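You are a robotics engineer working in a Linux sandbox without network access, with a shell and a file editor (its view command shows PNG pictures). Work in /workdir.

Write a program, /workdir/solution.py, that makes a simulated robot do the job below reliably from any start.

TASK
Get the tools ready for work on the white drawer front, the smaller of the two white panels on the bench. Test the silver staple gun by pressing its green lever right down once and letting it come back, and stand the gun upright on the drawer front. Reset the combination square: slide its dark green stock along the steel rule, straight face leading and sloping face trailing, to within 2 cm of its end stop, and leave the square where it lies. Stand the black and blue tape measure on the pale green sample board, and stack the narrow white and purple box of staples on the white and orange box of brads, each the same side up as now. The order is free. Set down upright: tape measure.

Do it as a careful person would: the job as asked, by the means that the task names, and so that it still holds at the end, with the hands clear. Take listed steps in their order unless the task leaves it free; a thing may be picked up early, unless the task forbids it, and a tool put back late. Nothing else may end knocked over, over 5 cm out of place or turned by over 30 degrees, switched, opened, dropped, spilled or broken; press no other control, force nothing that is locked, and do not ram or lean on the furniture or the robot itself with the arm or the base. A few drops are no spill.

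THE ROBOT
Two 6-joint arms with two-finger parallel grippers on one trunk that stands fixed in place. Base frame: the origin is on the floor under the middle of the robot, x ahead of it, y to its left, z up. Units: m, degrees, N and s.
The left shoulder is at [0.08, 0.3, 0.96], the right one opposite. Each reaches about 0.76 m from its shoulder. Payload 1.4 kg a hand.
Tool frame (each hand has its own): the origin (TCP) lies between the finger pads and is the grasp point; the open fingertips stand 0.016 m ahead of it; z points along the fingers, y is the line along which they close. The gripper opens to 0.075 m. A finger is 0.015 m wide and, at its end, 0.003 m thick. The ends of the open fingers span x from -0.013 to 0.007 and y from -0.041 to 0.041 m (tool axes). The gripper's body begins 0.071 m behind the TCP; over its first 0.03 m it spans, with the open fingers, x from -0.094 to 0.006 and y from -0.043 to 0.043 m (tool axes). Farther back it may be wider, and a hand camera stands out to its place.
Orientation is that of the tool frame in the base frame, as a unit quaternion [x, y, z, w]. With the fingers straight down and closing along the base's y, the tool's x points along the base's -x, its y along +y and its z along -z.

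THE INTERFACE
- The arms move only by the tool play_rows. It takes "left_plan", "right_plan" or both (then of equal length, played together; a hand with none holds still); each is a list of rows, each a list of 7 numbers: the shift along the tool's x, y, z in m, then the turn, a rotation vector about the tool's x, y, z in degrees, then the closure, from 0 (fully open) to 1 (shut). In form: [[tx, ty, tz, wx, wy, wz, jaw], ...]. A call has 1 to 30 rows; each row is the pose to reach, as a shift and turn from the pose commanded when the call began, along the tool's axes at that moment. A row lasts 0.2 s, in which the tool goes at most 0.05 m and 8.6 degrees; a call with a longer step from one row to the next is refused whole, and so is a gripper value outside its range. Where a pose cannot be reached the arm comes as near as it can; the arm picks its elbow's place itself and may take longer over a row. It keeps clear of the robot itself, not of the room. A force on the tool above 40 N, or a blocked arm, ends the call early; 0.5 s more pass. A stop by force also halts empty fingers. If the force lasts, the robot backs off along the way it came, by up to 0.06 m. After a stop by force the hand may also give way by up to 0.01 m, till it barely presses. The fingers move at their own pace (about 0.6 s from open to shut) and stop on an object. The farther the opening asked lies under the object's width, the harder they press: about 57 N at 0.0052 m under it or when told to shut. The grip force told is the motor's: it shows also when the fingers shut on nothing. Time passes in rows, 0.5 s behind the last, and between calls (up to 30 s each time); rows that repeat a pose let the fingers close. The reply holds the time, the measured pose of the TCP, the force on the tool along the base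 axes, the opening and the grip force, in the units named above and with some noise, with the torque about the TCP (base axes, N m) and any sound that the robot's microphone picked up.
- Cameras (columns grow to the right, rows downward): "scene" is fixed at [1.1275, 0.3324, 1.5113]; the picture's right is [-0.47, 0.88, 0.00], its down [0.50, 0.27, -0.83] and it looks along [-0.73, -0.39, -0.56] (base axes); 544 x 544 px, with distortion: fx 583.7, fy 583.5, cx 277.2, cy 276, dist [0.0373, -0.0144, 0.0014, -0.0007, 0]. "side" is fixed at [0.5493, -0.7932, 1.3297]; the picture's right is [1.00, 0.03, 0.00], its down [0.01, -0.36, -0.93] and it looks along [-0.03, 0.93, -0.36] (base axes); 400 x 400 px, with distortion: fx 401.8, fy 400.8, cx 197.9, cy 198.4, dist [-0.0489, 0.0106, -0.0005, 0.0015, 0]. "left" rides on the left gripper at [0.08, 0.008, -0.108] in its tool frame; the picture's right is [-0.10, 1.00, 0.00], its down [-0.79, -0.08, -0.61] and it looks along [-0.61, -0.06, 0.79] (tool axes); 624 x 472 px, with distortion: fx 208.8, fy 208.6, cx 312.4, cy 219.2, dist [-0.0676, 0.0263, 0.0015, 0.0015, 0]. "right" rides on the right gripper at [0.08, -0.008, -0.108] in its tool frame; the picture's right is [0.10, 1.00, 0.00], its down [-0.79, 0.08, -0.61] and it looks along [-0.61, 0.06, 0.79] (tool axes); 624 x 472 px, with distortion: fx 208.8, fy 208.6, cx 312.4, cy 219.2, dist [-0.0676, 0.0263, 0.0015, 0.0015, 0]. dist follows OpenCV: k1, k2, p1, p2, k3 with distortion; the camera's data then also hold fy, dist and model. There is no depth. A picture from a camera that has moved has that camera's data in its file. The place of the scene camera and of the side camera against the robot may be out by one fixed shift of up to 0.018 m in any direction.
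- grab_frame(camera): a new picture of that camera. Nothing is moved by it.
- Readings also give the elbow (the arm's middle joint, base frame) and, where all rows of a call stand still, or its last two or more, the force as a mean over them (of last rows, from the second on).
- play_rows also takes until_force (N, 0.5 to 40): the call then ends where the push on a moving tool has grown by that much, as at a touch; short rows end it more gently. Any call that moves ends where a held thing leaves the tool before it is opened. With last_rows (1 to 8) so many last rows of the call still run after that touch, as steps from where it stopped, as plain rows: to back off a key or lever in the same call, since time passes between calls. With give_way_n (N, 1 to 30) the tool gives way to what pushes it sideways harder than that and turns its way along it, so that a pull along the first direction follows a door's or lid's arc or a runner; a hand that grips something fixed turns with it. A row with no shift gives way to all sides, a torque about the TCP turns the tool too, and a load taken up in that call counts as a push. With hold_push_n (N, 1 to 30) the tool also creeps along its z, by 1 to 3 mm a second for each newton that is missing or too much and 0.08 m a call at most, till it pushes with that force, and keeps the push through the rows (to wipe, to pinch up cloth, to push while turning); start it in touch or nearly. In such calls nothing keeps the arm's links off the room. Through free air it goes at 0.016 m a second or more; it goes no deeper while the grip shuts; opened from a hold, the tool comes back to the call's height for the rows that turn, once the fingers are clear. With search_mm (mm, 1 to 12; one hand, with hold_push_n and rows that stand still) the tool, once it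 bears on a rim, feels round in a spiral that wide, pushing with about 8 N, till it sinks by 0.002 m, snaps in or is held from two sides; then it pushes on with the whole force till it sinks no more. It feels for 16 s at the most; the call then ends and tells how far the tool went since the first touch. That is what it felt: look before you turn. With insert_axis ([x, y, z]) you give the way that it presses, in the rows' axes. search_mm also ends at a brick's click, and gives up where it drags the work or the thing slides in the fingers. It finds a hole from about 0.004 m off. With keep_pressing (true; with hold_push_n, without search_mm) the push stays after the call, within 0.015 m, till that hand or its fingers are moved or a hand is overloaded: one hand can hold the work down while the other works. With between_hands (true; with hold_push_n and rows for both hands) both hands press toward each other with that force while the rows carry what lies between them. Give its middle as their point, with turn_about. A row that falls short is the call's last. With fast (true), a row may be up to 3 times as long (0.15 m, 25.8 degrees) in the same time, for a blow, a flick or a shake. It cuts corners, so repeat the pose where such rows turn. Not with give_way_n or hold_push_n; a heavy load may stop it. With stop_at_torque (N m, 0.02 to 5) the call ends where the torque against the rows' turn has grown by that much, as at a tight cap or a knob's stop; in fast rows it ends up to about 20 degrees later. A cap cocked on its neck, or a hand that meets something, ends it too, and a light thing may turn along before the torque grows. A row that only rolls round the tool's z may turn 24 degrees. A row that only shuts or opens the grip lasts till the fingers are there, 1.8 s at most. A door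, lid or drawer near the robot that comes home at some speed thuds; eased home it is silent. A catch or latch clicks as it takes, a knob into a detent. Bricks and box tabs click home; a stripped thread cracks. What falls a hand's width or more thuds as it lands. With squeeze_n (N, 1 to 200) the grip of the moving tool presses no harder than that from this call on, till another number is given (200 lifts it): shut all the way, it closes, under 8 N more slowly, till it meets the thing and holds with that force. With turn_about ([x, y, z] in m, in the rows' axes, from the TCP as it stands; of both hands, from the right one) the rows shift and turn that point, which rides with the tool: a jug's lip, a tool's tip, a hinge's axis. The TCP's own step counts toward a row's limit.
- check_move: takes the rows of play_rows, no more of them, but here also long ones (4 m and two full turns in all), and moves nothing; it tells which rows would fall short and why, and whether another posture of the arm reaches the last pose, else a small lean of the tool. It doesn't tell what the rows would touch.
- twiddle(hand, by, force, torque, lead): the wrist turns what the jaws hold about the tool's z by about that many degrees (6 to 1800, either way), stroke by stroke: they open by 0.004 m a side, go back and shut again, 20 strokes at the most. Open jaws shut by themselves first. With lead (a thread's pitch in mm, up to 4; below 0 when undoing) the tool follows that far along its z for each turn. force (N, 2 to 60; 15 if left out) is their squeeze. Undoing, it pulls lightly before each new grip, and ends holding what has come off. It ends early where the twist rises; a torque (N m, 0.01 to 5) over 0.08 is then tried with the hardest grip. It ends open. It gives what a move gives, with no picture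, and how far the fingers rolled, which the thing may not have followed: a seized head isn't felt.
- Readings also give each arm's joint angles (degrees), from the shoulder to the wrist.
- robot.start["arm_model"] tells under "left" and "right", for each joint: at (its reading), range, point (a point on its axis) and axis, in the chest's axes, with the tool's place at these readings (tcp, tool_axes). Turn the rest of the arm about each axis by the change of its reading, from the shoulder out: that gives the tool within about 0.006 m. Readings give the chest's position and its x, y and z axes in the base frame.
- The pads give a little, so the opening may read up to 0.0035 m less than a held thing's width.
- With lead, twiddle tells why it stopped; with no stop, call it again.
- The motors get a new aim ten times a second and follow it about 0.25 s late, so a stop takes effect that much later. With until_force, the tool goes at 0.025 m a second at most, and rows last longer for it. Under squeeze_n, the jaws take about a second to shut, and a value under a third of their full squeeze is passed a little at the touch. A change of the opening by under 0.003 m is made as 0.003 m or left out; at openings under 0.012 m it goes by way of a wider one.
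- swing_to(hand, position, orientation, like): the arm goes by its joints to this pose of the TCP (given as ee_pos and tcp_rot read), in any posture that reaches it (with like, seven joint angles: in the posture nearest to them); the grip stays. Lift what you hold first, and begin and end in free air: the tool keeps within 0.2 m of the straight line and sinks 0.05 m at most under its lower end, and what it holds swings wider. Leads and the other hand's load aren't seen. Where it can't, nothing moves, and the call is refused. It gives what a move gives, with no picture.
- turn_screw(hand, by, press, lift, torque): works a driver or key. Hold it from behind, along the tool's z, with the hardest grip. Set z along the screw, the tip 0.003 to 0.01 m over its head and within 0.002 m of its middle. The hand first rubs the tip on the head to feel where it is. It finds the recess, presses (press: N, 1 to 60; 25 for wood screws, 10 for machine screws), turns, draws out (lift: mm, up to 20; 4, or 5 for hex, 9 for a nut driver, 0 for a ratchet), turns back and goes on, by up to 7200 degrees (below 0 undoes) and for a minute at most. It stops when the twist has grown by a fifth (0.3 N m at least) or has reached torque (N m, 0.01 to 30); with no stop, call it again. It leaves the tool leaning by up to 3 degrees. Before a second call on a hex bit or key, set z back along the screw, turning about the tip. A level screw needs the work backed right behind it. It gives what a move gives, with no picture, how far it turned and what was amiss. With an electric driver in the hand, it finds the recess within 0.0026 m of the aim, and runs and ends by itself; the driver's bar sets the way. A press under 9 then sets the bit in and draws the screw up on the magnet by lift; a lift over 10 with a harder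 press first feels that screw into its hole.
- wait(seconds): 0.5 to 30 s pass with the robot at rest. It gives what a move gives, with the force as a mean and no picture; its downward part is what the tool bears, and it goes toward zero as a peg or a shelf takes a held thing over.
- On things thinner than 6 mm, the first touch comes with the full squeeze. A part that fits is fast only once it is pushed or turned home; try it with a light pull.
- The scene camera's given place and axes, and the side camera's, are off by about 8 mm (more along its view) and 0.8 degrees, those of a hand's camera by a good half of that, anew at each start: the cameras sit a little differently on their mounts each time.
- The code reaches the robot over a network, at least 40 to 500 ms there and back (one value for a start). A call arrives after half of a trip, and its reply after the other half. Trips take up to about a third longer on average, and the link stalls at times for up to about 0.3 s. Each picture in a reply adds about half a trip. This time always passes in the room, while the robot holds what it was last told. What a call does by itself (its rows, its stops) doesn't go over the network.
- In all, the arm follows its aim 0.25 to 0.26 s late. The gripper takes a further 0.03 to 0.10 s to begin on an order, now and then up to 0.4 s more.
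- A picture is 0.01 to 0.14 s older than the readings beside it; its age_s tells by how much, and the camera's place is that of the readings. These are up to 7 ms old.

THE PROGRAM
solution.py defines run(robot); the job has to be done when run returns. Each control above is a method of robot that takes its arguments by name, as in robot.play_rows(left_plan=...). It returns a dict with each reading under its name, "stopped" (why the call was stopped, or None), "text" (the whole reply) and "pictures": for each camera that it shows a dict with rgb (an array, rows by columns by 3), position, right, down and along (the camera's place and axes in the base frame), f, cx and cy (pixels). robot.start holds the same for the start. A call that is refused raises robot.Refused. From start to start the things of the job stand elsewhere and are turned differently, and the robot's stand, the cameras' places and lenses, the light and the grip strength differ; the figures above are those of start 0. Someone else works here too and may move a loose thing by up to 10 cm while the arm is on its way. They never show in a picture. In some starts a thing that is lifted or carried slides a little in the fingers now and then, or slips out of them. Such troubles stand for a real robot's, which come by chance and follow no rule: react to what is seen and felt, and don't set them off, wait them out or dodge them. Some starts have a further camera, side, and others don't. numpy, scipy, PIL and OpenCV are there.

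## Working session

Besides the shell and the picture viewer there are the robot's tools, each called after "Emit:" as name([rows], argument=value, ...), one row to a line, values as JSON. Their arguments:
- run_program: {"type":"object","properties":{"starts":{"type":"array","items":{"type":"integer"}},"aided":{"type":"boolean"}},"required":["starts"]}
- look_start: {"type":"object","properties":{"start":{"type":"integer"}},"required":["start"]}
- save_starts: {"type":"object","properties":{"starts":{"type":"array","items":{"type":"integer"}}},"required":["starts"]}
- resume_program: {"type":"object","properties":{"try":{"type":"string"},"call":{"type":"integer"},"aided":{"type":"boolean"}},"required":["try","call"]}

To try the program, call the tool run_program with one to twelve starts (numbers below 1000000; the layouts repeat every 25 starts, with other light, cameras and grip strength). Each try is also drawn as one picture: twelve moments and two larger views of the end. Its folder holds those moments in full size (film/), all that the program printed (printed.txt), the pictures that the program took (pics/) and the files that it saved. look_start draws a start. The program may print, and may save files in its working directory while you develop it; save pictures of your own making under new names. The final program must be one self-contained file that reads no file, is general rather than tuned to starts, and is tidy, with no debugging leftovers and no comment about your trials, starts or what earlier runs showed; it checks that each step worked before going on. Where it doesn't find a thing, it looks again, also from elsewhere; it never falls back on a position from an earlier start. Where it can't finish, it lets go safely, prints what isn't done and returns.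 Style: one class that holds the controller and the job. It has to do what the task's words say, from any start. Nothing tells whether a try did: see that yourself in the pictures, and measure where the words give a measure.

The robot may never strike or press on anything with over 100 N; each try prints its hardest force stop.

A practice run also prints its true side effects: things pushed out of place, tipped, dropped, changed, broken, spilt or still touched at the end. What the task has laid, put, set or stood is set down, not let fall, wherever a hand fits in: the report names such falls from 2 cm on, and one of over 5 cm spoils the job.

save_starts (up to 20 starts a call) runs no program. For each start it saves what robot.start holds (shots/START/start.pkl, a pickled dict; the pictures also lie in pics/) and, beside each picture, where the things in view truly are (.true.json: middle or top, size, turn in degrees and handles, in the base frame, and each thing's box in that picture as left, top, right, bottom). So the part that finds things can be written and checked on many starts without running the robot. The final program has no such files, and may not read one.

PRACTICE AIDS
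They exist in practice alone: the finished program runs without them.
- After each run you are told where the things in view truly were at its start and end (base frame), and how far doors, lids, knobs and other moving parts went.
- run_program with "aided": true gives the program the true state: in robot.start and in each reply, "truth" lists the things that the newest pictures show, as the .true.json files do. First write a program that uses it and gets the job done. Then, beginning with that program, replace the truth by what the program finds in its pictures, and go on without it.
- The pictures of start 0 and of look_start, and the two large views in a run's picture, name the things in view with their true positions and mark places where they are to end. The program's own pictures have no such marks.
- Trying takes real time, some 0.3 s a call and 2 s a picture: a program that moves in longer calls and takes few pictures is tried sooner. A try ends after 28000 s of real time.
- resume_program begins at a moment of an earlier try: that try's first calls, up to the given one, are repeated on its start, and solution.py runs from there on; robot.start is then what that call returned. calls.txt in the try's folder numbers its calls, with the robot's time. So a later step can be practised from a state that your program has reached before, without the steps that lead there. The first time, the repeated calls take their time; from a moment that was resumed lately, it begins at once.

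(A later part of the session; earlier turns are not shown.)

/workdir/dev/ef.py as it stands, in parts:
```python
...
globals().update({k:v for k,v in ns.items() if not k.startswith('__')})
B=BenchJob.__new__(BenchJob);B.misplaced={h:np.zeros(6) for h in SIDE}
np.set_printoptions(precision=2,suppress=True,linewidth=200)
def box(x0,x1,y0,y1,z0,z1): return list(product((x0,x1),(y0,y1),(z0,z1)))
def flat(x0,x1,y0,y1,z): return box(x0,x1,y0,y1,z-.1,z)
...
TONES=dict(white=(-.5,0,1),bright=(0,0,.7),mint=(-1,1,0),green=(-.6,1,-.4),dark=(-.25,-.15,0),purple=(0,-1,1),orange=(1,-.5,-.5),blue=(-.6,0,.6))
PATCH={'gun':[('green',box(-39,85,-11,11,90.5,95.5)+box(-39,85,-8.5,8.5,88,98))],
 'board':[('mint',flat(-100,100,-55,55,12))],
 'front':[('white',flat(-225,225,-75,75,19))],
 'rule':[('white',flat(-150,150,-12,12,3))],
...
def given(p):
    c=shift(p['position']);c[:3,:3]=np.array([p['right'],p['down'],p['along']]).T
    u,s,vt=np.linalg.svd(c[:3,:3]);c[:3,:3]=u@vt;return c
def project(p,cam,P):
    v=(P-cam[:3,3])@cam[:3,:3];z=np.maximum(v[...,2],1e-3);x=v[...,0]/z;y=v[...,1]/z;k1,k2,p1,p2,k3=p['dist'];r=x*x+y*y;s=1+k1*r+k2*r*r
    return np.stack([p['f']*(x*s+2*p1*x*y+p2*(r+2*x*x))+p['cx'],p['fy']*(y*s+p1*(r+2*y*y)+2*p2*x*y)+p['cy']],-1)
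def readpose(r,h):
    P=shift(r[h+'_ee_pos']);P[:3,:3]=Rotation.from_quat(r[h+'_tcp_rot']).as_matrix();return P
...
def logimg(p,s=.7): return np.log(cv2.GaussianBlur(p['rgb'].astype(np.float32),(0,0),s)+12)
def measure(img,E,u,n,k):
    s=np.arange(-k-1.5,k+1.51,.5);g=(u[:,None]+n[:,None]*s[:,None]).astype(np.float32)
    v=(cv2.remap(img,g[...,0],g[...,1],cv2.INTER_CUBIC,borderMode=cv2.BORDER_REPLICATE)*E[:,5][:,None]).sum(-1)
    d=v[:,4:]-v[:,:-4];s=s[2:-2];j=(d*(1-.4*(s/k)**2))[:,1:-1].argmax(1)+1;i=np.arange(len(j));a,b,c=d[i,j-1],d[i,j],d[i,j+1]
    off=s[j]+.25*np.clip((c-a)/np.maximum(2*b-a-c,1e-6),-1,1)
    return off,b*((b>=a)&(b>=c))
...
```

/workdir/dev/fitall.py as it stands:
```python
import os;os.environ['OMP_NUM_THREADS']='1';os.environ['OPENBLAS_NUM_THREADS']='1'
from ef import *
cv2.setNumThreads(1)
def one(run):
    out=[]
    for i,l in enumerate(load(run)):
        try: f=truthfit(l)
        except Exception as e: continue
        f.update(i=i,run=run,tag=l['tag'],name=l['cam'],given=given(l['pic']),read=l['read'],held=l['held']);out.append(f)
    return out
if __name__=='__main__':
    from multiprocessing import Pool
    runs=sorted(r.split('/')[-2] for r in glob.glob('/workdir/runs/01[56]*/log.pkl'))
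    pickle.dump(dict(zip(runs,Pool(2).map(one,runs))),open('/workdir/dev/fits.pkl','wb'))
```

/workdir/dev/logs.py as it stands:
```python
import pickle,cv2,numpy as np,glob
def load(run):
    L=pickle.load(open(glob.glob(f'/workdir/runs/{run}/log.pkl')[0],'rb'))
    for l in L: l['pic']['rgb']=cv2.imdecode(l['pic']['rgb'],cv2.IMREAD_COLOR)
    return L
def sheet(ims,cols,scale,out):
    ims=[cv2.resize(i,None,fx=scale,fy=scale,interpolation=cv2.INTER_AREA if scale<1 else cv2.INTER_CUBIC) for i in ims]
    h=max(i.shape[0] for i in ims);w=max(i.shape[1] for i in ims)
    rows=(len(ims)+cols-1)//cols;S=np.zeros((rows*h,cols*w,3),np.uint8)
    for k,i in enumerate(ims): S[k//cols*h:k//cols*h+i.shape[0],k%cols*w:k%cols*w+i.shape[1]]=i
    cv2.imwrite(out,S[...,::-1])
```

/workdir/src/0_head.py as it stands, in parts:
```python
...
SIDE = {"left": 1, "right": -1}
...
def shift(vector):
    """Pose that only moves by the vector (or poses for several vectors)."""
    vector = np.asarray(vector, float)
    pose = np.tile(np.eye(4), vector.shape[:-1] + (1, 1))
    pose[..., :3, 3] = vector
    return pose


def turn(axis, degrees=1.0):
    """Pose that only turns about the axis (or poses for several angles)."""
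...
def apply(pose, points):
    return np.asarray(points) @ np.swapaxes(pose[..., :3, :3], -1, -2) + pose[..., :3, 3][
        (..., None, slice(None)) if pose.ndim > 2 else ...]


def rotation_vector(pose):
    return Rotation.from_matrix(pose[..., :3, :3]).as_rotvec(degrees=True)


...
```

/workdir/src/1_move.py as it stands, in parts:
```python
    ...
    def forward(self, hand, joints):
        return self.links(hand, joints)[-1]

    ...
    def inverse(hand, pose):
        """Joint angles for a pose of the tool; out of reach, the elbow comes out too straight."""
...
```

```bash
cd /workdir/dev; python - <<'E'
p='ef.py'; s=open(p).read()
s=s.replace("j=(d*(1-.4*(s/k)**2))[:,1:-1].argmax(1)+1","j=((d*(1-.4*(s/k)**2))[:,1:-1]*((d[:,1:-1]>=d[:,2:])&(d[:,1:-1]>=d[:,:-2]))).argmax(1)+1")
s=s.replace("box(-39,85,-11,11,90.5,95.5)+box(-39,85,-8.5,8.5,88,98)","box(-39,85,-11,11,91.5,94.5)+box(-39,85,-10,10,89.3,96.7)+box(-39,85,-7,7,88,98)")
s=s.replace("flat(-225,225,-75,75,19)","flat(-225.2,225.2,-75.3,75.3,19)")
open(p,'w').write(s)
E
python fitall.py
cat > armerr.py <<'E'
from ef import *
from scipy.optimize import least_squares
F=pickle.load(open('fits.pkl','rb'))
def vec(A,Bm): return np.r_[A[:3,3]-Bm[:3,3],np.radians(rotation_vector(A@np.linalg.inv(Bm)))]
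def data(run,h):
    D=[]
    for f in F[run]:
        if f['name']!=h or f['ok']<.6 or f['n']<200 or f['held'][h] or 'reset_square' in f['tag']: continue
        rp=readpose(f['read'],h);q=B.inverse(h,rp)
        D.append(dict(q=q,M=np.linalg.inv(rp)@f['given'],cam=f['cam'],cov=f['cov'],tag=f['tag'],i=f['i']))
    return D
def model(h,d,x):
    return B.forward(h,d['q']+x[:6])@shift(x[6:9]/1000)@d['M']@turn(x[9:12])
def attcp(d,c): 
    p=np.linalg.inv(d['M'])[:,3];return (d['cam']@p-c@p)[:3]*1000
if __name__=='__main__':
  R=[]
  for run in F:
    for h in SIDE:
        D=data(run,h)
        if len(D)<8: continue
        Ls=[np.linalg.cholesky(np.linalg.inv(d['cov']+np.diag([.0007]*3+[.003]*3)**2)).T for d in D]
        o=least_squares(lambda x:np.r_[np.concatenate([L@vec(d['cam'],model(h,d,x)) for d,L in zip(D,Ls)]),x/np.array([2]*6+[4]*3+[.5]*3)],np.zeros(12),loss='soft_l1')
        e=np.array([np.r_[attcp(d,model(h,d,o.x)),np.degrees(vec(d['cam'],model(h,d,o.x))[3:])] for d in D])
        e0=np.array([attcp(d,model(h,d,o.x*np.r_[[0]*6,[1]*6])) for d in D])
        print(run[-7:],h[0],len(D),o.x.round(1),'raw',np.sqrt((e0**2).mean(0)).round(1),'rms',np.sqrt((e**2).mean(0)).round(1))
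        if run in sys.argv: 
            for d,ee in zip(D,e): print('    ',d['i'],d['tag'],d['q'].round(),ee.round(1))
E
python armerr.py 016_start5
```

```text
_start0 r 15 [-0.1 -0.8  1.7 -1.4  0.   1.3 -1.   2.6  1.3 -0.1  0.2  0.2] raw [1.1 1.9 1.9] rms [1.1 1.4 2.  0.4 0.3 0.2]
_start1 r 13 [ 0.2 -0.6  0.8 -0.6 -1.3  2.1 -6.9  2.9  2.9 -0.3 -0.   0. ] raw [1.8 1.9 1.6] rms [1.2 1.4 1.8 0.1 0.2 0.1]
start13 r 14 [ -0.7  -1.1   1.1  -0.6   1.3   0.8 -10.2   1.1   9.2   0.1   0.4   0.3] raw [2.2 2.  3.4] rms [1.6 1.3 2.3 0.2 0.3 0.2]
start15 r 14 [ 0.6  0.3 -0.9  1.  -1.7 -1.2  3.2  1.7  0.9  0.2  0.3  0. ] raw [2.6 1.7 1.3] rms [0.9 1.2 1.  0.2 0.1 0.1]
start18 r 15 [ 0.2  0.7 -1.3  1.4 -1.3 -0.5  5.6 -3.3 -2.3  0.4  0.   0. ] raw [1.3 3.2 1.6] rms [0.7 2.2 0.8 0.3 0.2 0.2]
start19 r 15 [ 0.8 -0.   0.1  0.2 -1.3 -3.3  5.7  0.9 -5.7  0.5 -0.2 -0.4] raw [2.8 2.  1.5] rms [1.2 1.8 1.1 0.4 0.2 0.1]
_start2 r 15 [-0.  -3.   3.2 -2.6 -0.   1.4  0.8 -3.8  8.   0.2  0.2  0.5] raw [3.1 1.7 7.7] rms [1.9 1.7 3.2 0.2 0.3 0.1]
start20 r 15 [ 1.  -0.4  0.2  0.  -2.2 -0.9  3.8  1.7 -4.2 -0.3 -0.1 -0.2] raw [2.1 1.7 1.8] rms [1.5 1.2 1.4 0.1 0.2 0.2]
_start3 r 15 [ 1.3 -1.   1.5 -1.2 -3.1 -1.  -0.6  1.2  7.3 -0.3 -0.1 -0.3] raw [3.  2.3 3.6] rms [2.5 1.2 1.5 0.3 0.3 0.2]
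_start5 r 8 [ -0.2   1.9  -0.4   0.9  -0.9   2.5   3.9  -1.6 -10.9  -0.4  -0.    0.2] raw [ 2.5  3.3 12.9] rms [1.  1.3 1.  0.1 0.1 0.2]
     3 survey0 [22. 25. 55. 84. -0.  0.] [-0.2 -1.5  0.6 -0.1 -0.1 -0.1]
     4 survey1 [15.  8. 58. 85. -0.  0.] [-1.8  0.8 -1.8  0.1 -0.1  0.3]
     5 survey2 [30. 30. 37. 85. -0.  0.] [ 1.2 -2.1 -0.2 -0.1  0.1  0.1]
     7 test_gun:gun [ 10.  35.  46.  84.  -2. 100.] [-0.3  0.4  0.1 -0.1 -0.  -0.2]
     8 test_gun:gun [ 10.  40.  44.  85.  -2. 100.] [ 0.2 -0.2  0.4  0.1 -0.  -0.2]
     9 test_gun:gun [ 10.  40.  48.  82.  -2. 100.] [-0.   1.6  0.4 -0.2  0.   0. ]
     10 test_gun:gun [ 10.  36.  46.  84.  -1. 100.] [ 0.  -0.4 -1.3  0.   0.  -0.1]
     23 stand_tape:tape [ 19.  48.  31.  83.   2. -10.] [1.6 1.6 1.4 0.1 0.  0.3]
_start8 l 12 [ 1.2  1.1 -0.3  1.3 -1.7  0.2 -1.4  3.7  0.2  0.3 -0.3 -0.3] raw [1.5 5.3 7.3] rms [0.6 0.9 0.9 0.1 0.3 0.2]
_start8 r 11 [ 0.7 -6.2  9.  -6.7 -0.8  2.8 -7.   3.2  1.5 -0.2  0.2  0.2] raw [5.7 3.2 6.8] rms [1.6 2.1 8.1 0.3 0.3 0.2]
_start9 r 13 [ 1.2 -3.5  2.5 -2.1 -1.8 -0.1 -1.8  6.6 14.7 -0.1  0.4  0.1] raw [ 4.1  3.5 14.3] rms [1.8 2.8 3.5 0.2 0.2 0.2]
```

```bash
cd /workdir/dev; cat > fing.py <<'E'
from ef import *
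ims=[]
for run,i in (('016_start1',2),('016_start1',5),('016_start9',5),('016_start9',11),('016_start5',5),('016_start13',30)):
    l=load(run)[i];p=l['pic'];h=l['cam'];M=np.linalg.inv(readpose(l['read'],h))@given(p);w=l['read'][h+'_width']/2
    print(run,h,l['tag'],w*2,M[:3,3]*1000,rotation_vector(M))
    sc=3;im=cv2.resize(p['rgb'],None,fx=sc,fy=sc,interpolation=cv2.INTER_CUBIC);im=(255*(im/255.)**.6).astype(np.uint8)
    for s in (-1,1):
        for z in np.arange(-.064,.017,.004):
            for x,y,c in ((.006,w,(255,0,0)),(-.001+min(z-.013,0)*.72,w,(0,255,0)),(.006,w+.003+(.016-z)*.33,(0,0,255))):
                u=project(p,M,np.array([x,s*y,z]));cv2.circle(im,tuple(np.round((u+.5)*sc-.5).astype(int)),2,c,-1)
    ims.append(im[170*sc:340*sc,180*sc:440*sc])
sheet(ims,2,1,'/workdir/view/a.png')
E
python fing.py
```

```text
016_start1 left survey2 0.0749 [  80.88    7.61 -107.98] [-28.45 -31.4   91.76]
016_start1 right survey2 0.0749 [  79.71   -7.97 -107.28] [-30.54 -27.66  81.11]
016_start9 right survey2 0.0749 [  79.97   -7.72 -107.03] [-30.49 -27.86  81.13]
016_start9 right stand_gun:gun 0.0357 [  79.88   -8.34 -107.8 ] [-30.57 -27.73  81.05]
016_start5 right survey2 0.0749 [  80.41   -7.63 -107.11] [-30.57 -27.81  81.08]
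016_start13 left reset_square:stock 0.075 [  80.54    7.05 -108.13] [-28.37 -31.37  91.76]
```

View /workdir/view/a.png

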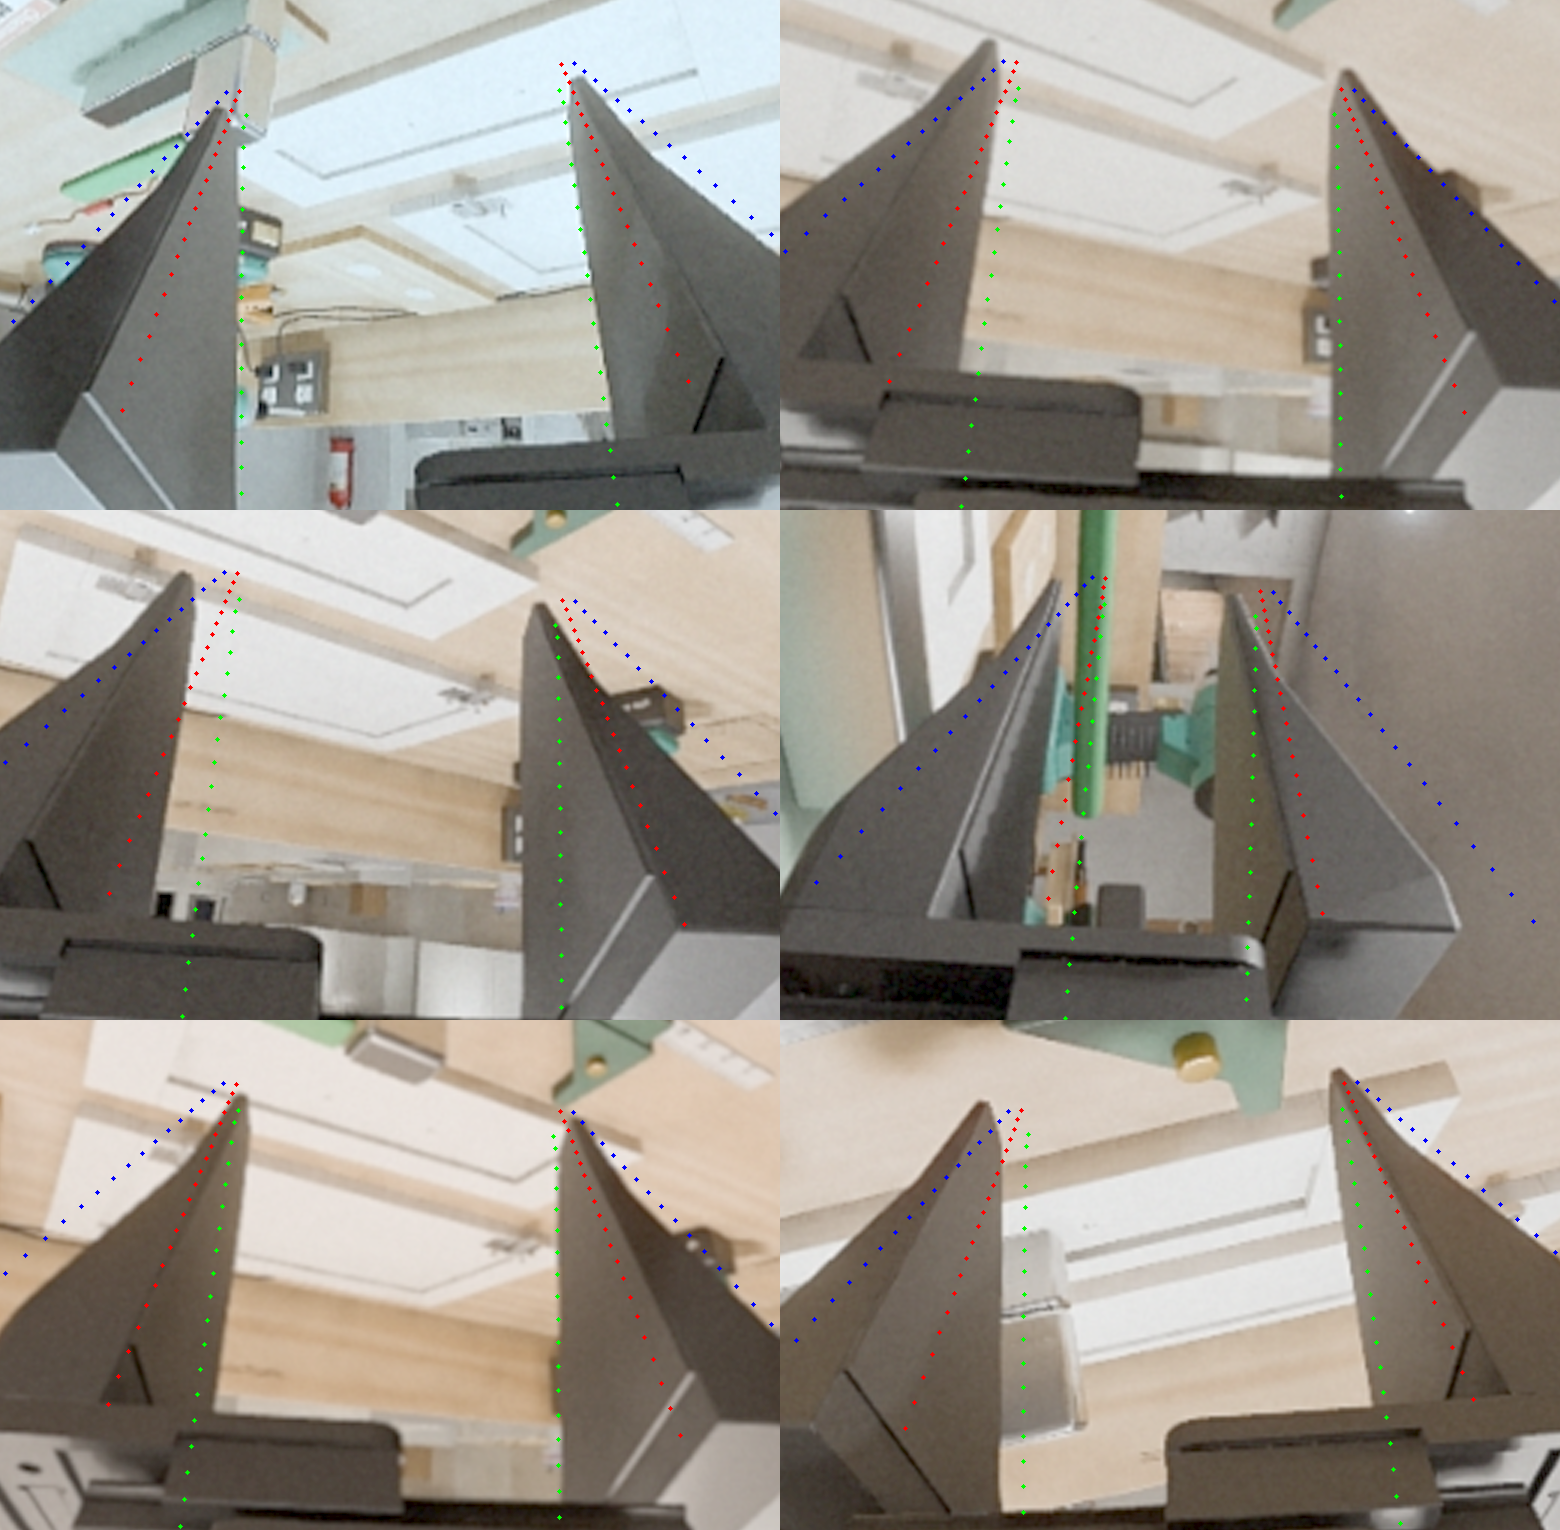

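```bash
cd /workdir/dev; cat > fing2.py <<'E'
from ef import *
from scipy.optimize import least_squares
F=pickle.load(open('fits.pkl','rb'))
# nominal mounts
NOM={}
for h in SIDE:
    Ms=np.array([np.linalg.inv(readpose(f['read'],h))@f['given'] for r in F for f in F[r] if f['name']==h])
    M=shift(Ms[:,:3,3].mean(0));M[:3,:3]=Rotation.from_matrix(Ms[:,:3,:3]).mean().as_matrix();NOM[h]=M;print(h,M[:3,3]*1000,rotation_vector(M).round(3),Ms[:,:3,3].std(0)*1000)
def pts(g,w):
    xa,xb,yc,yd,ye=g;P=[];T=[];I=[]
    for s in(-1,1):
        for a,b,n in (((xa,0,10),(xb,0,-30),14),((6,yc,14),(6,yd,-4),8),((6,yd+(ye-yd)*6/28,-10),(6,ye,-32),8)):
            a,b=[np.array([v[0]/1000,s*(w/2+v[1]/1000),v[2]/1000]) for v in (a,b)]
            for t in np.linspace(0,1,n): P.append(a+t*(b-a));T.append((b-a)/100);I.append([0,s*(w/2+.003),-.03])
    return map(np.array,(P,T,I))
def geom(p,cam,g,w):
    P,T,I=pts(g,w);u=project(p,cam,P);t=project(p,cam,P+T)-u;n=t[:,::-1]*[1,-1];n/=np.linalg.norm(n,axis=1)[:,None]
    n*=np.sign(((project(p,cam,I)-u)*n).sum(1))[:,None];return P,u,n
mount=lambda h,x:shift(x[:3]/1000)@NOM[h]@turn(x[3:])
sets={}
for run in F:
    L=load(run)
    for h in SIDE:
        G={}
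        for l in L:
            if l['cam']==h and not l['held'][h] and l['read'][h+'_width']>.03: G.setdefault(round(l['read'][h+'_width']/.002),[]).append(l)
        sets[run,h]=[(np.mean([logimg(l['pic']) for l in ls],0),np.mean([l['read'][h+'_width'] for l in ls]),dict(ls[0]['pic'],rgb=None),len(ls)) for k,ls in sorted(G.items())[::-1] if len(ls)>1]
g=np.array([-3,-32,3,7,17.]);tone=np.zeros((60,7,3));tone[:,5]=(-.4,-.3,-.1)
XX={}
for (run,h),S in sets.items():
    img,w,p,_=S[0];P,u,n=geom(p,NOM[h],g,w);c=np.array(list(product(np.arange(-16,17,1.5),repeat=3)))
    uu=project(p,NOM[h],P[None]-c[:,None]/1000)
    f=lambda q:cv2.remap(img,q[...,0].astype(np.float32),q[...,1].astype(np.float32),cv2.INTER_LINEAR)@tone[0,5]
    XX[run,h]=np.r_[c[(f(uu+1.5*n)-f(uu-1.5*n)).clip(-.1,.4).sum(1).argmax()],0,0,0]
keys=list(XX)
for k in (4,3,2,2):
    obs={}
    for key in keys:
        obs[key]=[]
        for img,w,p,cnt in sets[key]:
            P,u,n=geom(p,mount(key[1],XX[key]),g,w);off,st=measure(img,tone,u,n,k);obs[key].append((p,w,u+n*off[:,None],n,(st>.15)*1.))
    def res(key,x,g): return np.r_[np.concatenate([((project(p,mount(key[1],x),next(pts(g,w)))-tg)*n).sum(1)*ok/.5 for p,w,tg,n,ok in obs[key]]),x/np.array([5,5,5,.4,.4,.4])]
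    for it in range(2):
        Hs=np.zeros((5,5));bs=np.zeros(5);keep=[]
        for key in keys:
            r=res(key,XX[key],g);W=1/(1+r**2);W[-6:]=1
            Jx=np.array([(res(key,XX[key]+1e-3*e,g)-r)/1e-3 for e in np.eye(6)]).T;Jg=np.array([(res(key,XX[key],g+1e-3*e)-r)/1e-3 for e in np.eye(5)]).T
            A=np.linalg.inv(Jx.T*W@Jx);C=Jx.T*W@Jg;bx=Jx.T*W@r;Hs+=Jg.T*W@Jg-C.T@A@C;bs+=Jg.T*W@r-C.T@A@bx;keep.append((A,C,bx))
        dg=-np.linalg.solve(Hs,bs);g=g+dg
        for key,(A,C,bx) in zip(keys,keep): XX[key]=XX[key]-A@(bx+C@dg)
    print(k,g)
R=[]
for key in keys:
    r=res(key,XX[key],g)[:-6]*.5;R.append(r[:60]);print(key[0][-7:],key[1][0],XX[key].round(1),'%.2f'%np.median(abs(r[r!=0])),[round(s[1]*1000) for s in sets[key]])
print(np.median(R,0).reshape(2,-1).round(1));print('mean',np.mean(list(XX.values()),0),'sd',np.std(list(XX.values()),0))
pickle.dump((NOM,XX,g),open('mounts.pkl','wb'))
E
python fing2.py
```

```text
left [  80.08    7.45 -107.41] [-28.44 -31.38  91.77] [0.68 0.77 0.39]
right [  79.92   -7.96 -107.31] [-30.56 -27.72  81.1 ] [0.23 0.34 0.31]
4 [-15.54 -43.87   4.39   7.6   18.52]
3 [-16.42 -42.66   3.69   7.03  18.63]
2 [-16.56 -42.5    3.6    6.83  18.48]
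2 [-16.58 -42.41   3.58   6.79  18.45]
_start0 l [-6.2 -0.4  6.2  0.1 -0.1 -0. ] 0.10 [75]
_start0 r [-3.   3.3 12.7  0.4  0.   0.2] 0.33 [75, 70, 60, 36]
_start7 l [ 0.4  1.   9.7  0.1 -0.2 -0.2] 0.12 [75]
_start7 r [-0.5 -1.  11.4  0.2  0.1  0.3] 0.28 [75, 60]
_start1 l [-3.3  0.7 16.3  0.2 -0.2  0.2] 0.12 [75]
_start1 r [-7.9  4.6 11.7 -0.2 -0.6  0.3] 0.20 [75, 70, 60, 36]
start13 l [-6.7  3.6 12.  -0.1  0.1  0.4] 0.11 [75]
start13 r [-10.9   1.5  16.4  -0.2  -0.4   0.5] 0.20 [75, 70, 60, 36]
start15 l [-1.9 -2.8  9.   0.1 -0.1  0.2] 0.08 [75]
start15 r [1.8 1.9 8.2 0.1 0.1 0. ] 0.23 [75, 70, 60, 36]
start18 l [ 0.7  3.7  3.2  0.2 -0.2  0. ] 0.16 [75]
start18 r [ 3.6 -3.1  6.8  0.2 -0.1 -0.3] 0.26 [75, 70, 60, 36]
start19 l [ 1.8 -3.2 10.1  0.   0.2  0.4] 0.08 [75]
start19 r [ 3.6  2.7  4.2  0.4 -0.4 -0.1] 0.20 [75, 70, 60, 36]
_start2 l [ 1.3  4.8  4.7  0.3 -0.   0.3] 0.14 [75]
_start2 r [ 0.5 -2.3 11.6  0.   0.1  0.5] 0.23 [75, 70, 60, 36]
start20 l [-0.4  1.7 10.3  0.1 -0.1  0.2] 0.10 [75]
start20 r [ 2.5  2.3  4.   0.1 -0.2  0. ] 0.22 [75, 70, 60, 36]
_start3 l [-2.   6.9 10.7 -0.4 -0.1  0.3] 0.16 [75]
_start3 r [-2.7  1.6 17.5  0.  -0.4  0.1] 0.19 [75, 70, 60, 36]
_start5 l [-2.7  0.2  8.5 -0.  -0.3  0.1] 0.09 [75, 57]
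_start5 r [ 1.8 -1.5  8.4 -0.  -0.3  0.5] 0.30 [75, 70, 60, 36]
_start8 l [-3.1  6.1 14.6  0.3 -0.7  0.2] 0.18 [75, 75, 70]
_start8 r [-5.   3.5  8.5 -0.3 -0.3  0.2] 0.23 [75, 70, 60, 36]
_start9 l [-2.3 -5.9 13.1  0.2 -0.2 -0.3] 0.18 [75, 70]
_start9 r [-3.6  8.1 13.5  0.1  0.2  0.1] 0.19 [75, 70, 60, 36]
[[ 0.   0.2  0.   0.1  0.1  0.1  0.   0.   0.   0.1 -0.   0.1  0.1  0.  -0.1 -0.1 -0.1 -0.1 -0.2 -0.2 -0.2  0.  -0.1 -0.2 -0.2 -0.1 -0.1 -0.1 -0.  -0. ]
 [ 0.   0.1  0.1  0.1  0.1  0.  -0.   0.1  0.1  0.2  0.2  0.3  0.3  0.2 -0.  -0.1 -0.1 -0.1 -0.  -0.1 -0.1  0.1 -0.2 -0.1 -0.1 -0.1 -0.1  0.  -0.1  0. ]]
mean [-1.7   1.47 10.12  0.07 -0.16  0.16] sd [3.56 3.31 3.81 0.19 0.22 0.22]
```

```bash
cd /workdir/dev; python - <<'E'
s=open('fing2.py').read()
s=s.replace("xa,xb,yc,yd,ye=g;","xa,xb,yc,yd,ye,yf=g;")
s=s.replace("(((xa,0,10),(xb,0,-30),14),((6,yc,14),(6,yd,-4),8),((6,yd+(ye-yd)*6/28,-10),(6,ye,-32),8))","(((xa,0,6),(xb,0,-34),13),((6.5,yc,12),(6.5,yd,-12),8),((6.5,ye,-20),(6.5,yf,-42),7),((6.5,.9,15.7),(6.5,1.7,15.7),2))")
s=s.replace("g=np.array([-3,-32,3,7,17.])","g=np.array([-11,-37,2.3,6.3,9.3,18.4])").replace("(5,5)","(6,6)").replace("np.zeros(5)","np.zeros(6)").replace("np.eye(5)","np.eye(6)")
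s=s.replace("print(key[0][-7:],key[1][0],XX[key].round(1)","key[1]=='right' and print(key[0][-7:],key[1][0],XX[key].round(1)")
s+='''
ims=[]
for key in keys[:8]:
    img,w,p,_=sets[key][0];sc=6;im=cv2.resize((np.exp(img)-12).clip(0,255).astype(np.uint8),None,fx=sc,fy=sc,interpolation=cv2.INTER_CUBIC)
    P,u,n=geom(p,mount(key[1],XX[key]),g,w)
    for q in u: cv2.circle(im,tuple(np.round((q+.5)*sc-.5).astype(int)),2,(255,0,0),-1)
    for t in (u[28],u[58]):
        x,y=np.round(t*sc).astype(int);ims.append(im[y-40:y+200,x-100:x+100])
sheet(ims,8,1,'/workdir/view/a.png')
'''
open('fing2.py','w').write(s)
E
python fing2.py
```

```text
left [  80.08    7.45 -107.41] [-28.44 -31.38  91.77] [0.68 0.77 0.39]
right [  79.92   -7.96 -107.31] [-30.56 -27.72  81.1 ] [0.23 0.34 0.31]
4 [-13.89 -40.23   2.69   6.96  10.61  19.84]
3 [-14.28 -40.23   2.71   7.13  10.67  19.95]
2 [-14.31 -40.18   2.71   7.17  10.67  19.96]
2 [-14.31 -40.16   2.71   7.18  10.68  19.96]
_start0 r [-2.   2.9  6.3  0.   0.2  0.1] 0.26 [75, 70, 60, 36]
_start7 r [-0.2 -1.2  4.9  0.3  0.2  0.3] 0.24 [75, 60]
_start1 r [-7.4  4.1  5.2 -0.2 -0.4  0.1] 0.19 [75, 70, 60, 36]
start13 r [-10.7   1.4   9.9  -0.   -0.3   0.5] 0.19 [75, 70, 60, 36]
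start15 r [ 2.3  1.6  1.6  0.1  0.2 -0.1] 0.20 [75, 70, 60, 36]
start18 r [ 4.1 -3.3  0.3  0.2 -0.1 -0.4] 0.25 [75, 70, 60, 36]
start19 r [ 4.1  2.5 -2.3  0.4 -0.3 -0.2] 0.17 [75, 70, 60, 36]
_start2 r [ 0.7 -2.5  5.   0.2  0.1  0.5] 0.21 [75, 70, 60, 36]
start20 r [ 3.3  2.2 -2.4 -0.1 -0.2  0. ] 0.19 [75, 70, 60, 36]
_start3 r [-2.1  1.6 10.8 -0.  -0.4  0. ] 0.19 [75, 70, 60, 36]
_start5 r [ 2.7 -1.5  2.  -0.2 -0.3  0.4] 0.29 [75, 70, 60, 36]
_start8 r [-4.7  3.   2.  -0.2 -0.2  0.1] 0.25 [75, 70, 60, 36]
_start9 r [-2.9  7.7  7.1  0.   0.3  0. ] 0.18 [75, 70, 60, 36]
[[-0.1  0.1  0.2  0.1  0.2  0.1  0.1  0.1  0.   0.1  0.   0.1  0.1  0.1 -0.1 -0.1 -0.1 -0.2 -0.3 -0.3  0.1 -0.1 -0.1 -0.1 -0.2 -0.1 -0.1 -0.2  0.  -0. ]
 [-0.2  0.1  0.1  0.1  0.1  0.1  0.1  0.   0.1  0.1  0.2  0.3  0.2  0.  -0.  -0.1 -0.1 -0.1 -0.1 -0.2  0.2 -0.  -0.  -0.  -0.  -0.   0.   0.  -0.2 -0.2]]
mean [-1.16  1.16  3.59  0.06 -0.05  0.09] sd [3.63 3.24 3.8  0.18 0.22 0.23]
```

View /workdir/view/a.png

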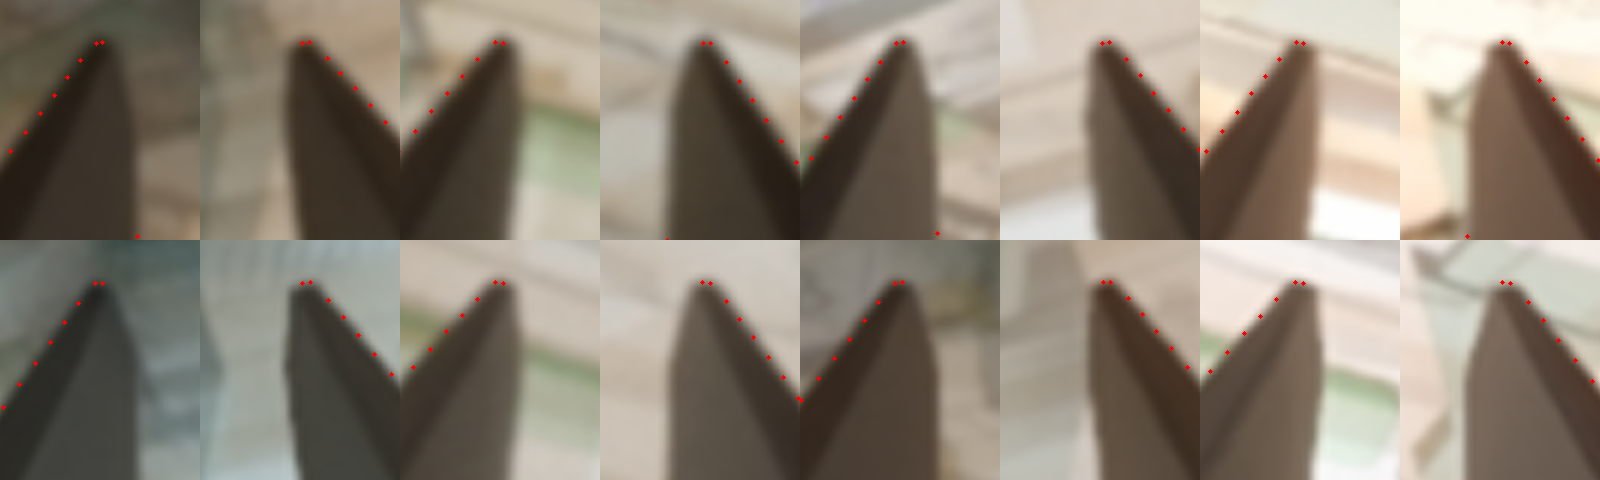

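```bash
cd /workdir/dev; cat > armerr2.py <<'E'
from ef import *
F=pickle.load(open('fits.pkl','rb'));NOM,XX,g=pickle.load(open('mounts.pkl','rb'))
mount=lambda h,x:shift(x[:3]/1000)@NOM[h]@turn(x[3:])
if __name__=='__main__':
  for run in F:
    fs=[f for f in F[run] if f['tag']=='reset_square:stock' and f['name']=='left']
    if len(fs)>2:
        f=fs[2];T=f['cam']@np.linalg.inv(mount('left',XX[run,'left']));R=readpose(f['read'],'left')
        tip=[.0065,-.0388,.0157]
        print(run,'ok %.2f'%f['ok'],'tip true',(apply(T,tip)*1000).round(1),'read',(apply(R,tip)*1000).round(1),'sd',np.sqrt(np.diag(f['cov'])[:3])*1000)
  for run in ('016_start8','016_start9','016_start2'):
    for f in F[run]:
        if f['name']=='right' and f['ok']>.55 and f['n']>150:
            T=f['cam']@np.linalg.inv(mount('right',XX[run,'right']));R=readpose(f['read'],'right')
            print(run[-2:],f['tag'][-12:],B.inverse('right',R).round(),((T-R)[:3,3]*1000).round(1),rotation_vector(T@np.linalg.inv(R)).round(1),'H' if f['held']['right'] else '')
E
python armerr2.py | sed 's/  */ /g'
```

```text
015_start0 ok 0.79 tip true [518.8 155.9 889.8] read [520.4 161.1 885.8] sd [0.58 0.79 0.59]
016_start1 ok 0.84 tip true [519.3 121.4 888.3] read [522.8 118.2 891.8] sd [0.62 0.75 0.6 ]
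016_start13 ok 0.82 tip true [518.9 73.9 894.1] read [523.8 75.9 892.9] sd [0.66 0.78 0.58]
016_start15 ok 0.73 tip true [521.4 68.1 887.5] read [522.4 68. 889.6] sd [0.53 0.54 0.22]
016_start18 ok 0.79 tip true [522.2 129.3 895.3] read [525. 132.3 891.1] sd [0.66 0.88 0.78]
016_start19 ok 0.79 tip true [567.4 90.4 885.2] read [570.3 92.9 883.3] sd [0.89 1.05 0.54]
016_start2 ok 0.83 tip true [519.2 119.5 888.1] read [521.6 123.3 884.5] sd [0.67 0.85 0.68]
016_start20 ok 0.78 tip true [571.3 128.1 894.8] read [576. 129.3 893.5] sd [0.79 0.9 0.68]
016_start3 ok 0.78 tip true [569.8 80. 894.9] read [576.4 79.3 897.7] sd [0.96 1.01 0.69]
016_start5 ok 0.81 tip true [517.5 186.6 886.8] read [516.7 190.4 882.9] sd [0.48 0.76 0.43]
016_start8 ok 0.76 tip true [514.7 127.5 887.4] read [519.9 132.6 886.2] sd [0.62 1.12 0.64]
016_start9 ok 0.82 tip true [516.9 165.3 892.3] read [520.8 169.5 889.3] sd [0.6 0.83 0.62]
t8 survey0 [22. 25. 54. 85. -0. 0.] [-5.4 5.7 6.3] [ 1.9 -3.7 -2. ] 
t8 survey1 [15. 8. 58. 84. -0. 0.] [-7.2 5.8 10.3] [ 2.1 -3.8 -1.5] 
t8 survey2 [30. 30. 37. 85. -0. 0.] [-8. 7.2 7.3] [ 2.6 -3.1 -1.8] 
t8 test_gun:gun [ 3. 36. 44. 87. -1. 93.] [-2. -0.3 9.7] [ 0.4 -4.4 -2.3] 
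t8 test_gun:gun [ 3. 37. 48. 84. -0. 93.] [-1.9 -1. 9. ] [ 0.3 -4.3 -2.3] 
t8 test_gun:gun [ 3. 40. 48. 83. -0. 93.] [-1.6 -0.9 8.1] [ 0.3 -4.3 -2.3] 
t8 test_gun:gun [ 3. 36. 45. 86. 0. 93.] [-2.5 0.8 9.2] [ 0.3 -4.3 -2. ] 
t8 failed [ 0. -5. 79. 85. 0. -0.] [-5.4 1.5 8.1] [ 1. -4.5 -1.9] 
t8 oxes:staples [ 39. 49. 40. 77. 18. -50.] [-6.7 2.4 4.1] [ 1.8 -2.2 -1.6] 
t8 oxes:staples [ 40. 49. 45. 71. 17. -49.] [-5.9 5.1 3. ] [ 1.5 -2.5 -1.9] 
t8 oxes:staples [ 41. 51. 49. 65. 17. -48.] [-6.9 7.1 2. ] [ 1.4 -2.9 -2. ] 
t8 oxes:staples [ 41. 55. 30. 79. 17. -48.] [-10.8 3.7 4.2] [ 1.5 -2. -1.8] H
t8 failed [ 31. 32. 69. 65. 20. -57.] [-4.8 4.2 3.1] [ 1.5 -3.2 -1.4] H
t8 _square:rule [21. 54. 32. 71. 22. 22.] [-8.8 3.7 6.9] [ 2. -2.9 -1.5] 
t8 _square:rule [21. 50. 43. 61. 25. 22.] [-7.9 6.1 10.2] [ 2.3 -3.2 -1.2] 
t8 square:stock [20. 56. 31. 69. 23. 21.] [-8.4 5.4 7.8] [ 2.2 -3.3 -1.5] 
t9 survey0 [22. 25. 54. 84. 0. 0.] [-3.2 4.2 7.7] [-0.3 -3.6 0.6] 
t9 survey1 [15. 8. 59. 84. 0. 1.] [-5.4 3.9 10.9] [-0.5 -3.4 0.6] 
t9 survey2 [30. 31. 37. 85. 1. 0.] [-4.4 5.5 8.3] [ 0. -3.5 0.3] 
t9 test_gun:gun [10. 35. 45. 85. -2. 99.] [-2.9 2.7 7. ] [-1.2 -3.5 0.4] 
t9 test_gun:gun [ 10. 40. 44. 85. -2. 100.] [-2.6 2.6 6.5] [-1.2 -3.6 0.6] 
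t9 test_gun:gun [ 10. 40. 48. 82. -2. 100.] [-2.5 4.3 6.5] [-1.2 -3.6 0.8] 
t9 test_gun:gun [ 10. 38. 45. 85. -1. 100.] [-2.5 2.4 6.3] [-1.2 -3.5 0.5] 
t9 nd_tape:tape [ 29. 26. 73. 69. 19. -58.] [-0.6 -1.7 10. ] [ 0.3 -2.9 0.9] 
t9 nd_tape:tape [ 30. 27. 78. 63. 19. -58.] [0.1 3.6 5.4] [ 0. -3.7 0.5] 
t9 nd_tape:tape [ 31. 29. 82. 56. 19. -56.] [-0.5 4.2 5.9] [ 0.2 -3.6 0.3] 
t9 nd_tape:tape [ 31. 29. 77. 62. 19. -56.] [0.6 5.9 1.9] [-0. -4. 0.8] H
t9 d_tape:board [ 17. 50. 41. 76. 19. -56.] [-1.2 2.9 4.2] [-0.5 -3.3 0.7] H
t9 nd_tape:tape [ 15. 48. 36. 84. 19. -58.] [-1.8 3.2 4.4] [-0.6 -3.4 0.8] 
t9 oxes:staples [41. 45. 45. 74. -3. 10.] [-4.4 6.9 4.6] [ 0.6 -3.5 0.6] 
t9 oxes:staples [41. 50. 38. 76. -3. 10.] [-2.5 6.8 2.2] [ 0.8 -3.8 0.4] H
t9 _boxes:brads [ 20. 26. 79. 69. 14. -67.] [0.5 2.7 3.5] [-0.3 -3.9 1.3] H
t9 oxes:staples [ 18. 26. 71. 79. 14. -69.] [-0.9 2.8 3.9] [-0.3 -3.8 1.4] 
t9 _square:rule [26. 57. 34. 67. 16. 27.] [-3.7 2.9 2.8] [-0.1 -4.1 0.4] 
t9 _square:rule [26. 58. 39. 62. 16. 27.] [-5.2 -5.2 3.9] [ 0.3 -3.9 1.1] 
t9 square:stock [26. 58. 32. 68. 16. 27.] [-5.3 4.5 2.4] [-0.3 -4. 0.5] 
t2 survey0 [22. 26. 53. 85. -0. 0.] [-4.1 2.5 5.1] [ 1.1 -1.9 -1.3] 
t2 survey1 [15. 8. 58. 84. -0. 0.] [-5.7 3.1 7.1] [ 1.3 -1.9 -0.8] 
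t2 survey2 [30. 29. 39. 84. -0. 0.] [-5.3 3.3 5.4] [ 1.5 -1.6 -1.1] 
t2 test_gun:gun [ 3. 35. 46. 86. -0. 93.] [-0.5 -0.5 6.5] [ 0.5 -2.6 -1.4] 
t2 test_gun:gun [ 3. 37. 48. 83. -1. 94.] [-0.7 -1. 5.9] [ 0.6 -2.5 -1.4] 
t2 test_gun:gun [ 3. 39. 49. 83. -1. 93.] [-0.6 -0.7 5.7] [ 0.6 -2.5 -1.5] 
t2 test_gun:gun [ 4. 36. 47. 84. -0. 93.] [-1.1 -0.1 5.8] [ 0.7 -2.4 -1.4] 
t2 tand_gun:gun [ 22. 18. 149. -78. -19. 90.] [-12.6 -2.9 10.6] [ 1.7 -2.1 0.3] 
t2 nd_tape:tape [ 24. 26. 74. 70. 20. -61.] [-2. -1.1 4. ] [ 0.7 -1.4 -1.3] 
t2 nd_tape:tape [ 25. 26. 79. 64. 20. -60.] [-2.2 -0.5 3.6] [ 0.8 -1.6 -1.2] 
t2 nd_tape:tape [ 27. 28. 83. 57. 20. -58.] [-1.8 1.2 0.7] [ 1. -2.4 -1.1] 
t2 nd_tape:tape [ 27. 28. 78. 63. 19. -58.] [-1.6 1.7 -1. ] [ 0.7 -2.4 -1.4] H
t2 d_tape:board [ 11. 47. 48. 75. 20. -62.] [-1.8 -1.3 3.2] [ 0.5 -1.6 -1.3] H
t2 nd_tape:tape [ 9. 45. 39. 84. 20. -65.] [-2. -0. 3.4] [ 0.5 -1.8 -1.1] 
t2 oxes:staples [27. 51. 40. 84. 16. 88.] [-1. 0.9 2.7] [ 0.8 -1.7 -1.5] 
t2 oxes:staples [28. 54. 40. 83. 16. 89.] [-0.6 0.4 2.2] [ 0.9 -1.6 -1.4] 
t2 oxes:staples [29. 56. 43. 80. 15. 90.] [0. 0.4 2.4] [ 0.7 -1.7 -1.4] 
t2 oxes:staples [29. 53. 39. 84. 16. 90.] [-1.1 1.2 0.9] [ 0.8 -1.7 -0.8] H
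t2 _boxes:brads [ 1. 22. 91. 66. 15. 93.] [-0.3 -0.6 2.1] [-0. -2.6 -1.6] H
t2 oxes:staples [-2. 22. 82. 77. 15. 91.] [-1. -1.2 4.6] [ 0.2 -2. -1.3] 
t2 _square:rule [20. 57. 33. 73. 18. 21.] [-2.9 -0.5 3.1] [ 0.9 -1.9 -1.4] 
t2 _square:rule [20. 54. 45. 63. 19. 21.] [-2.8 0.4 2.7] [ 0.9 -1.8 -1.3] 
t2 square:stock [20. 57. 32. 73. 19. 21.] [-3.2 -0.2 3.5] [ 0.8 -1.7 -1.3] 
```

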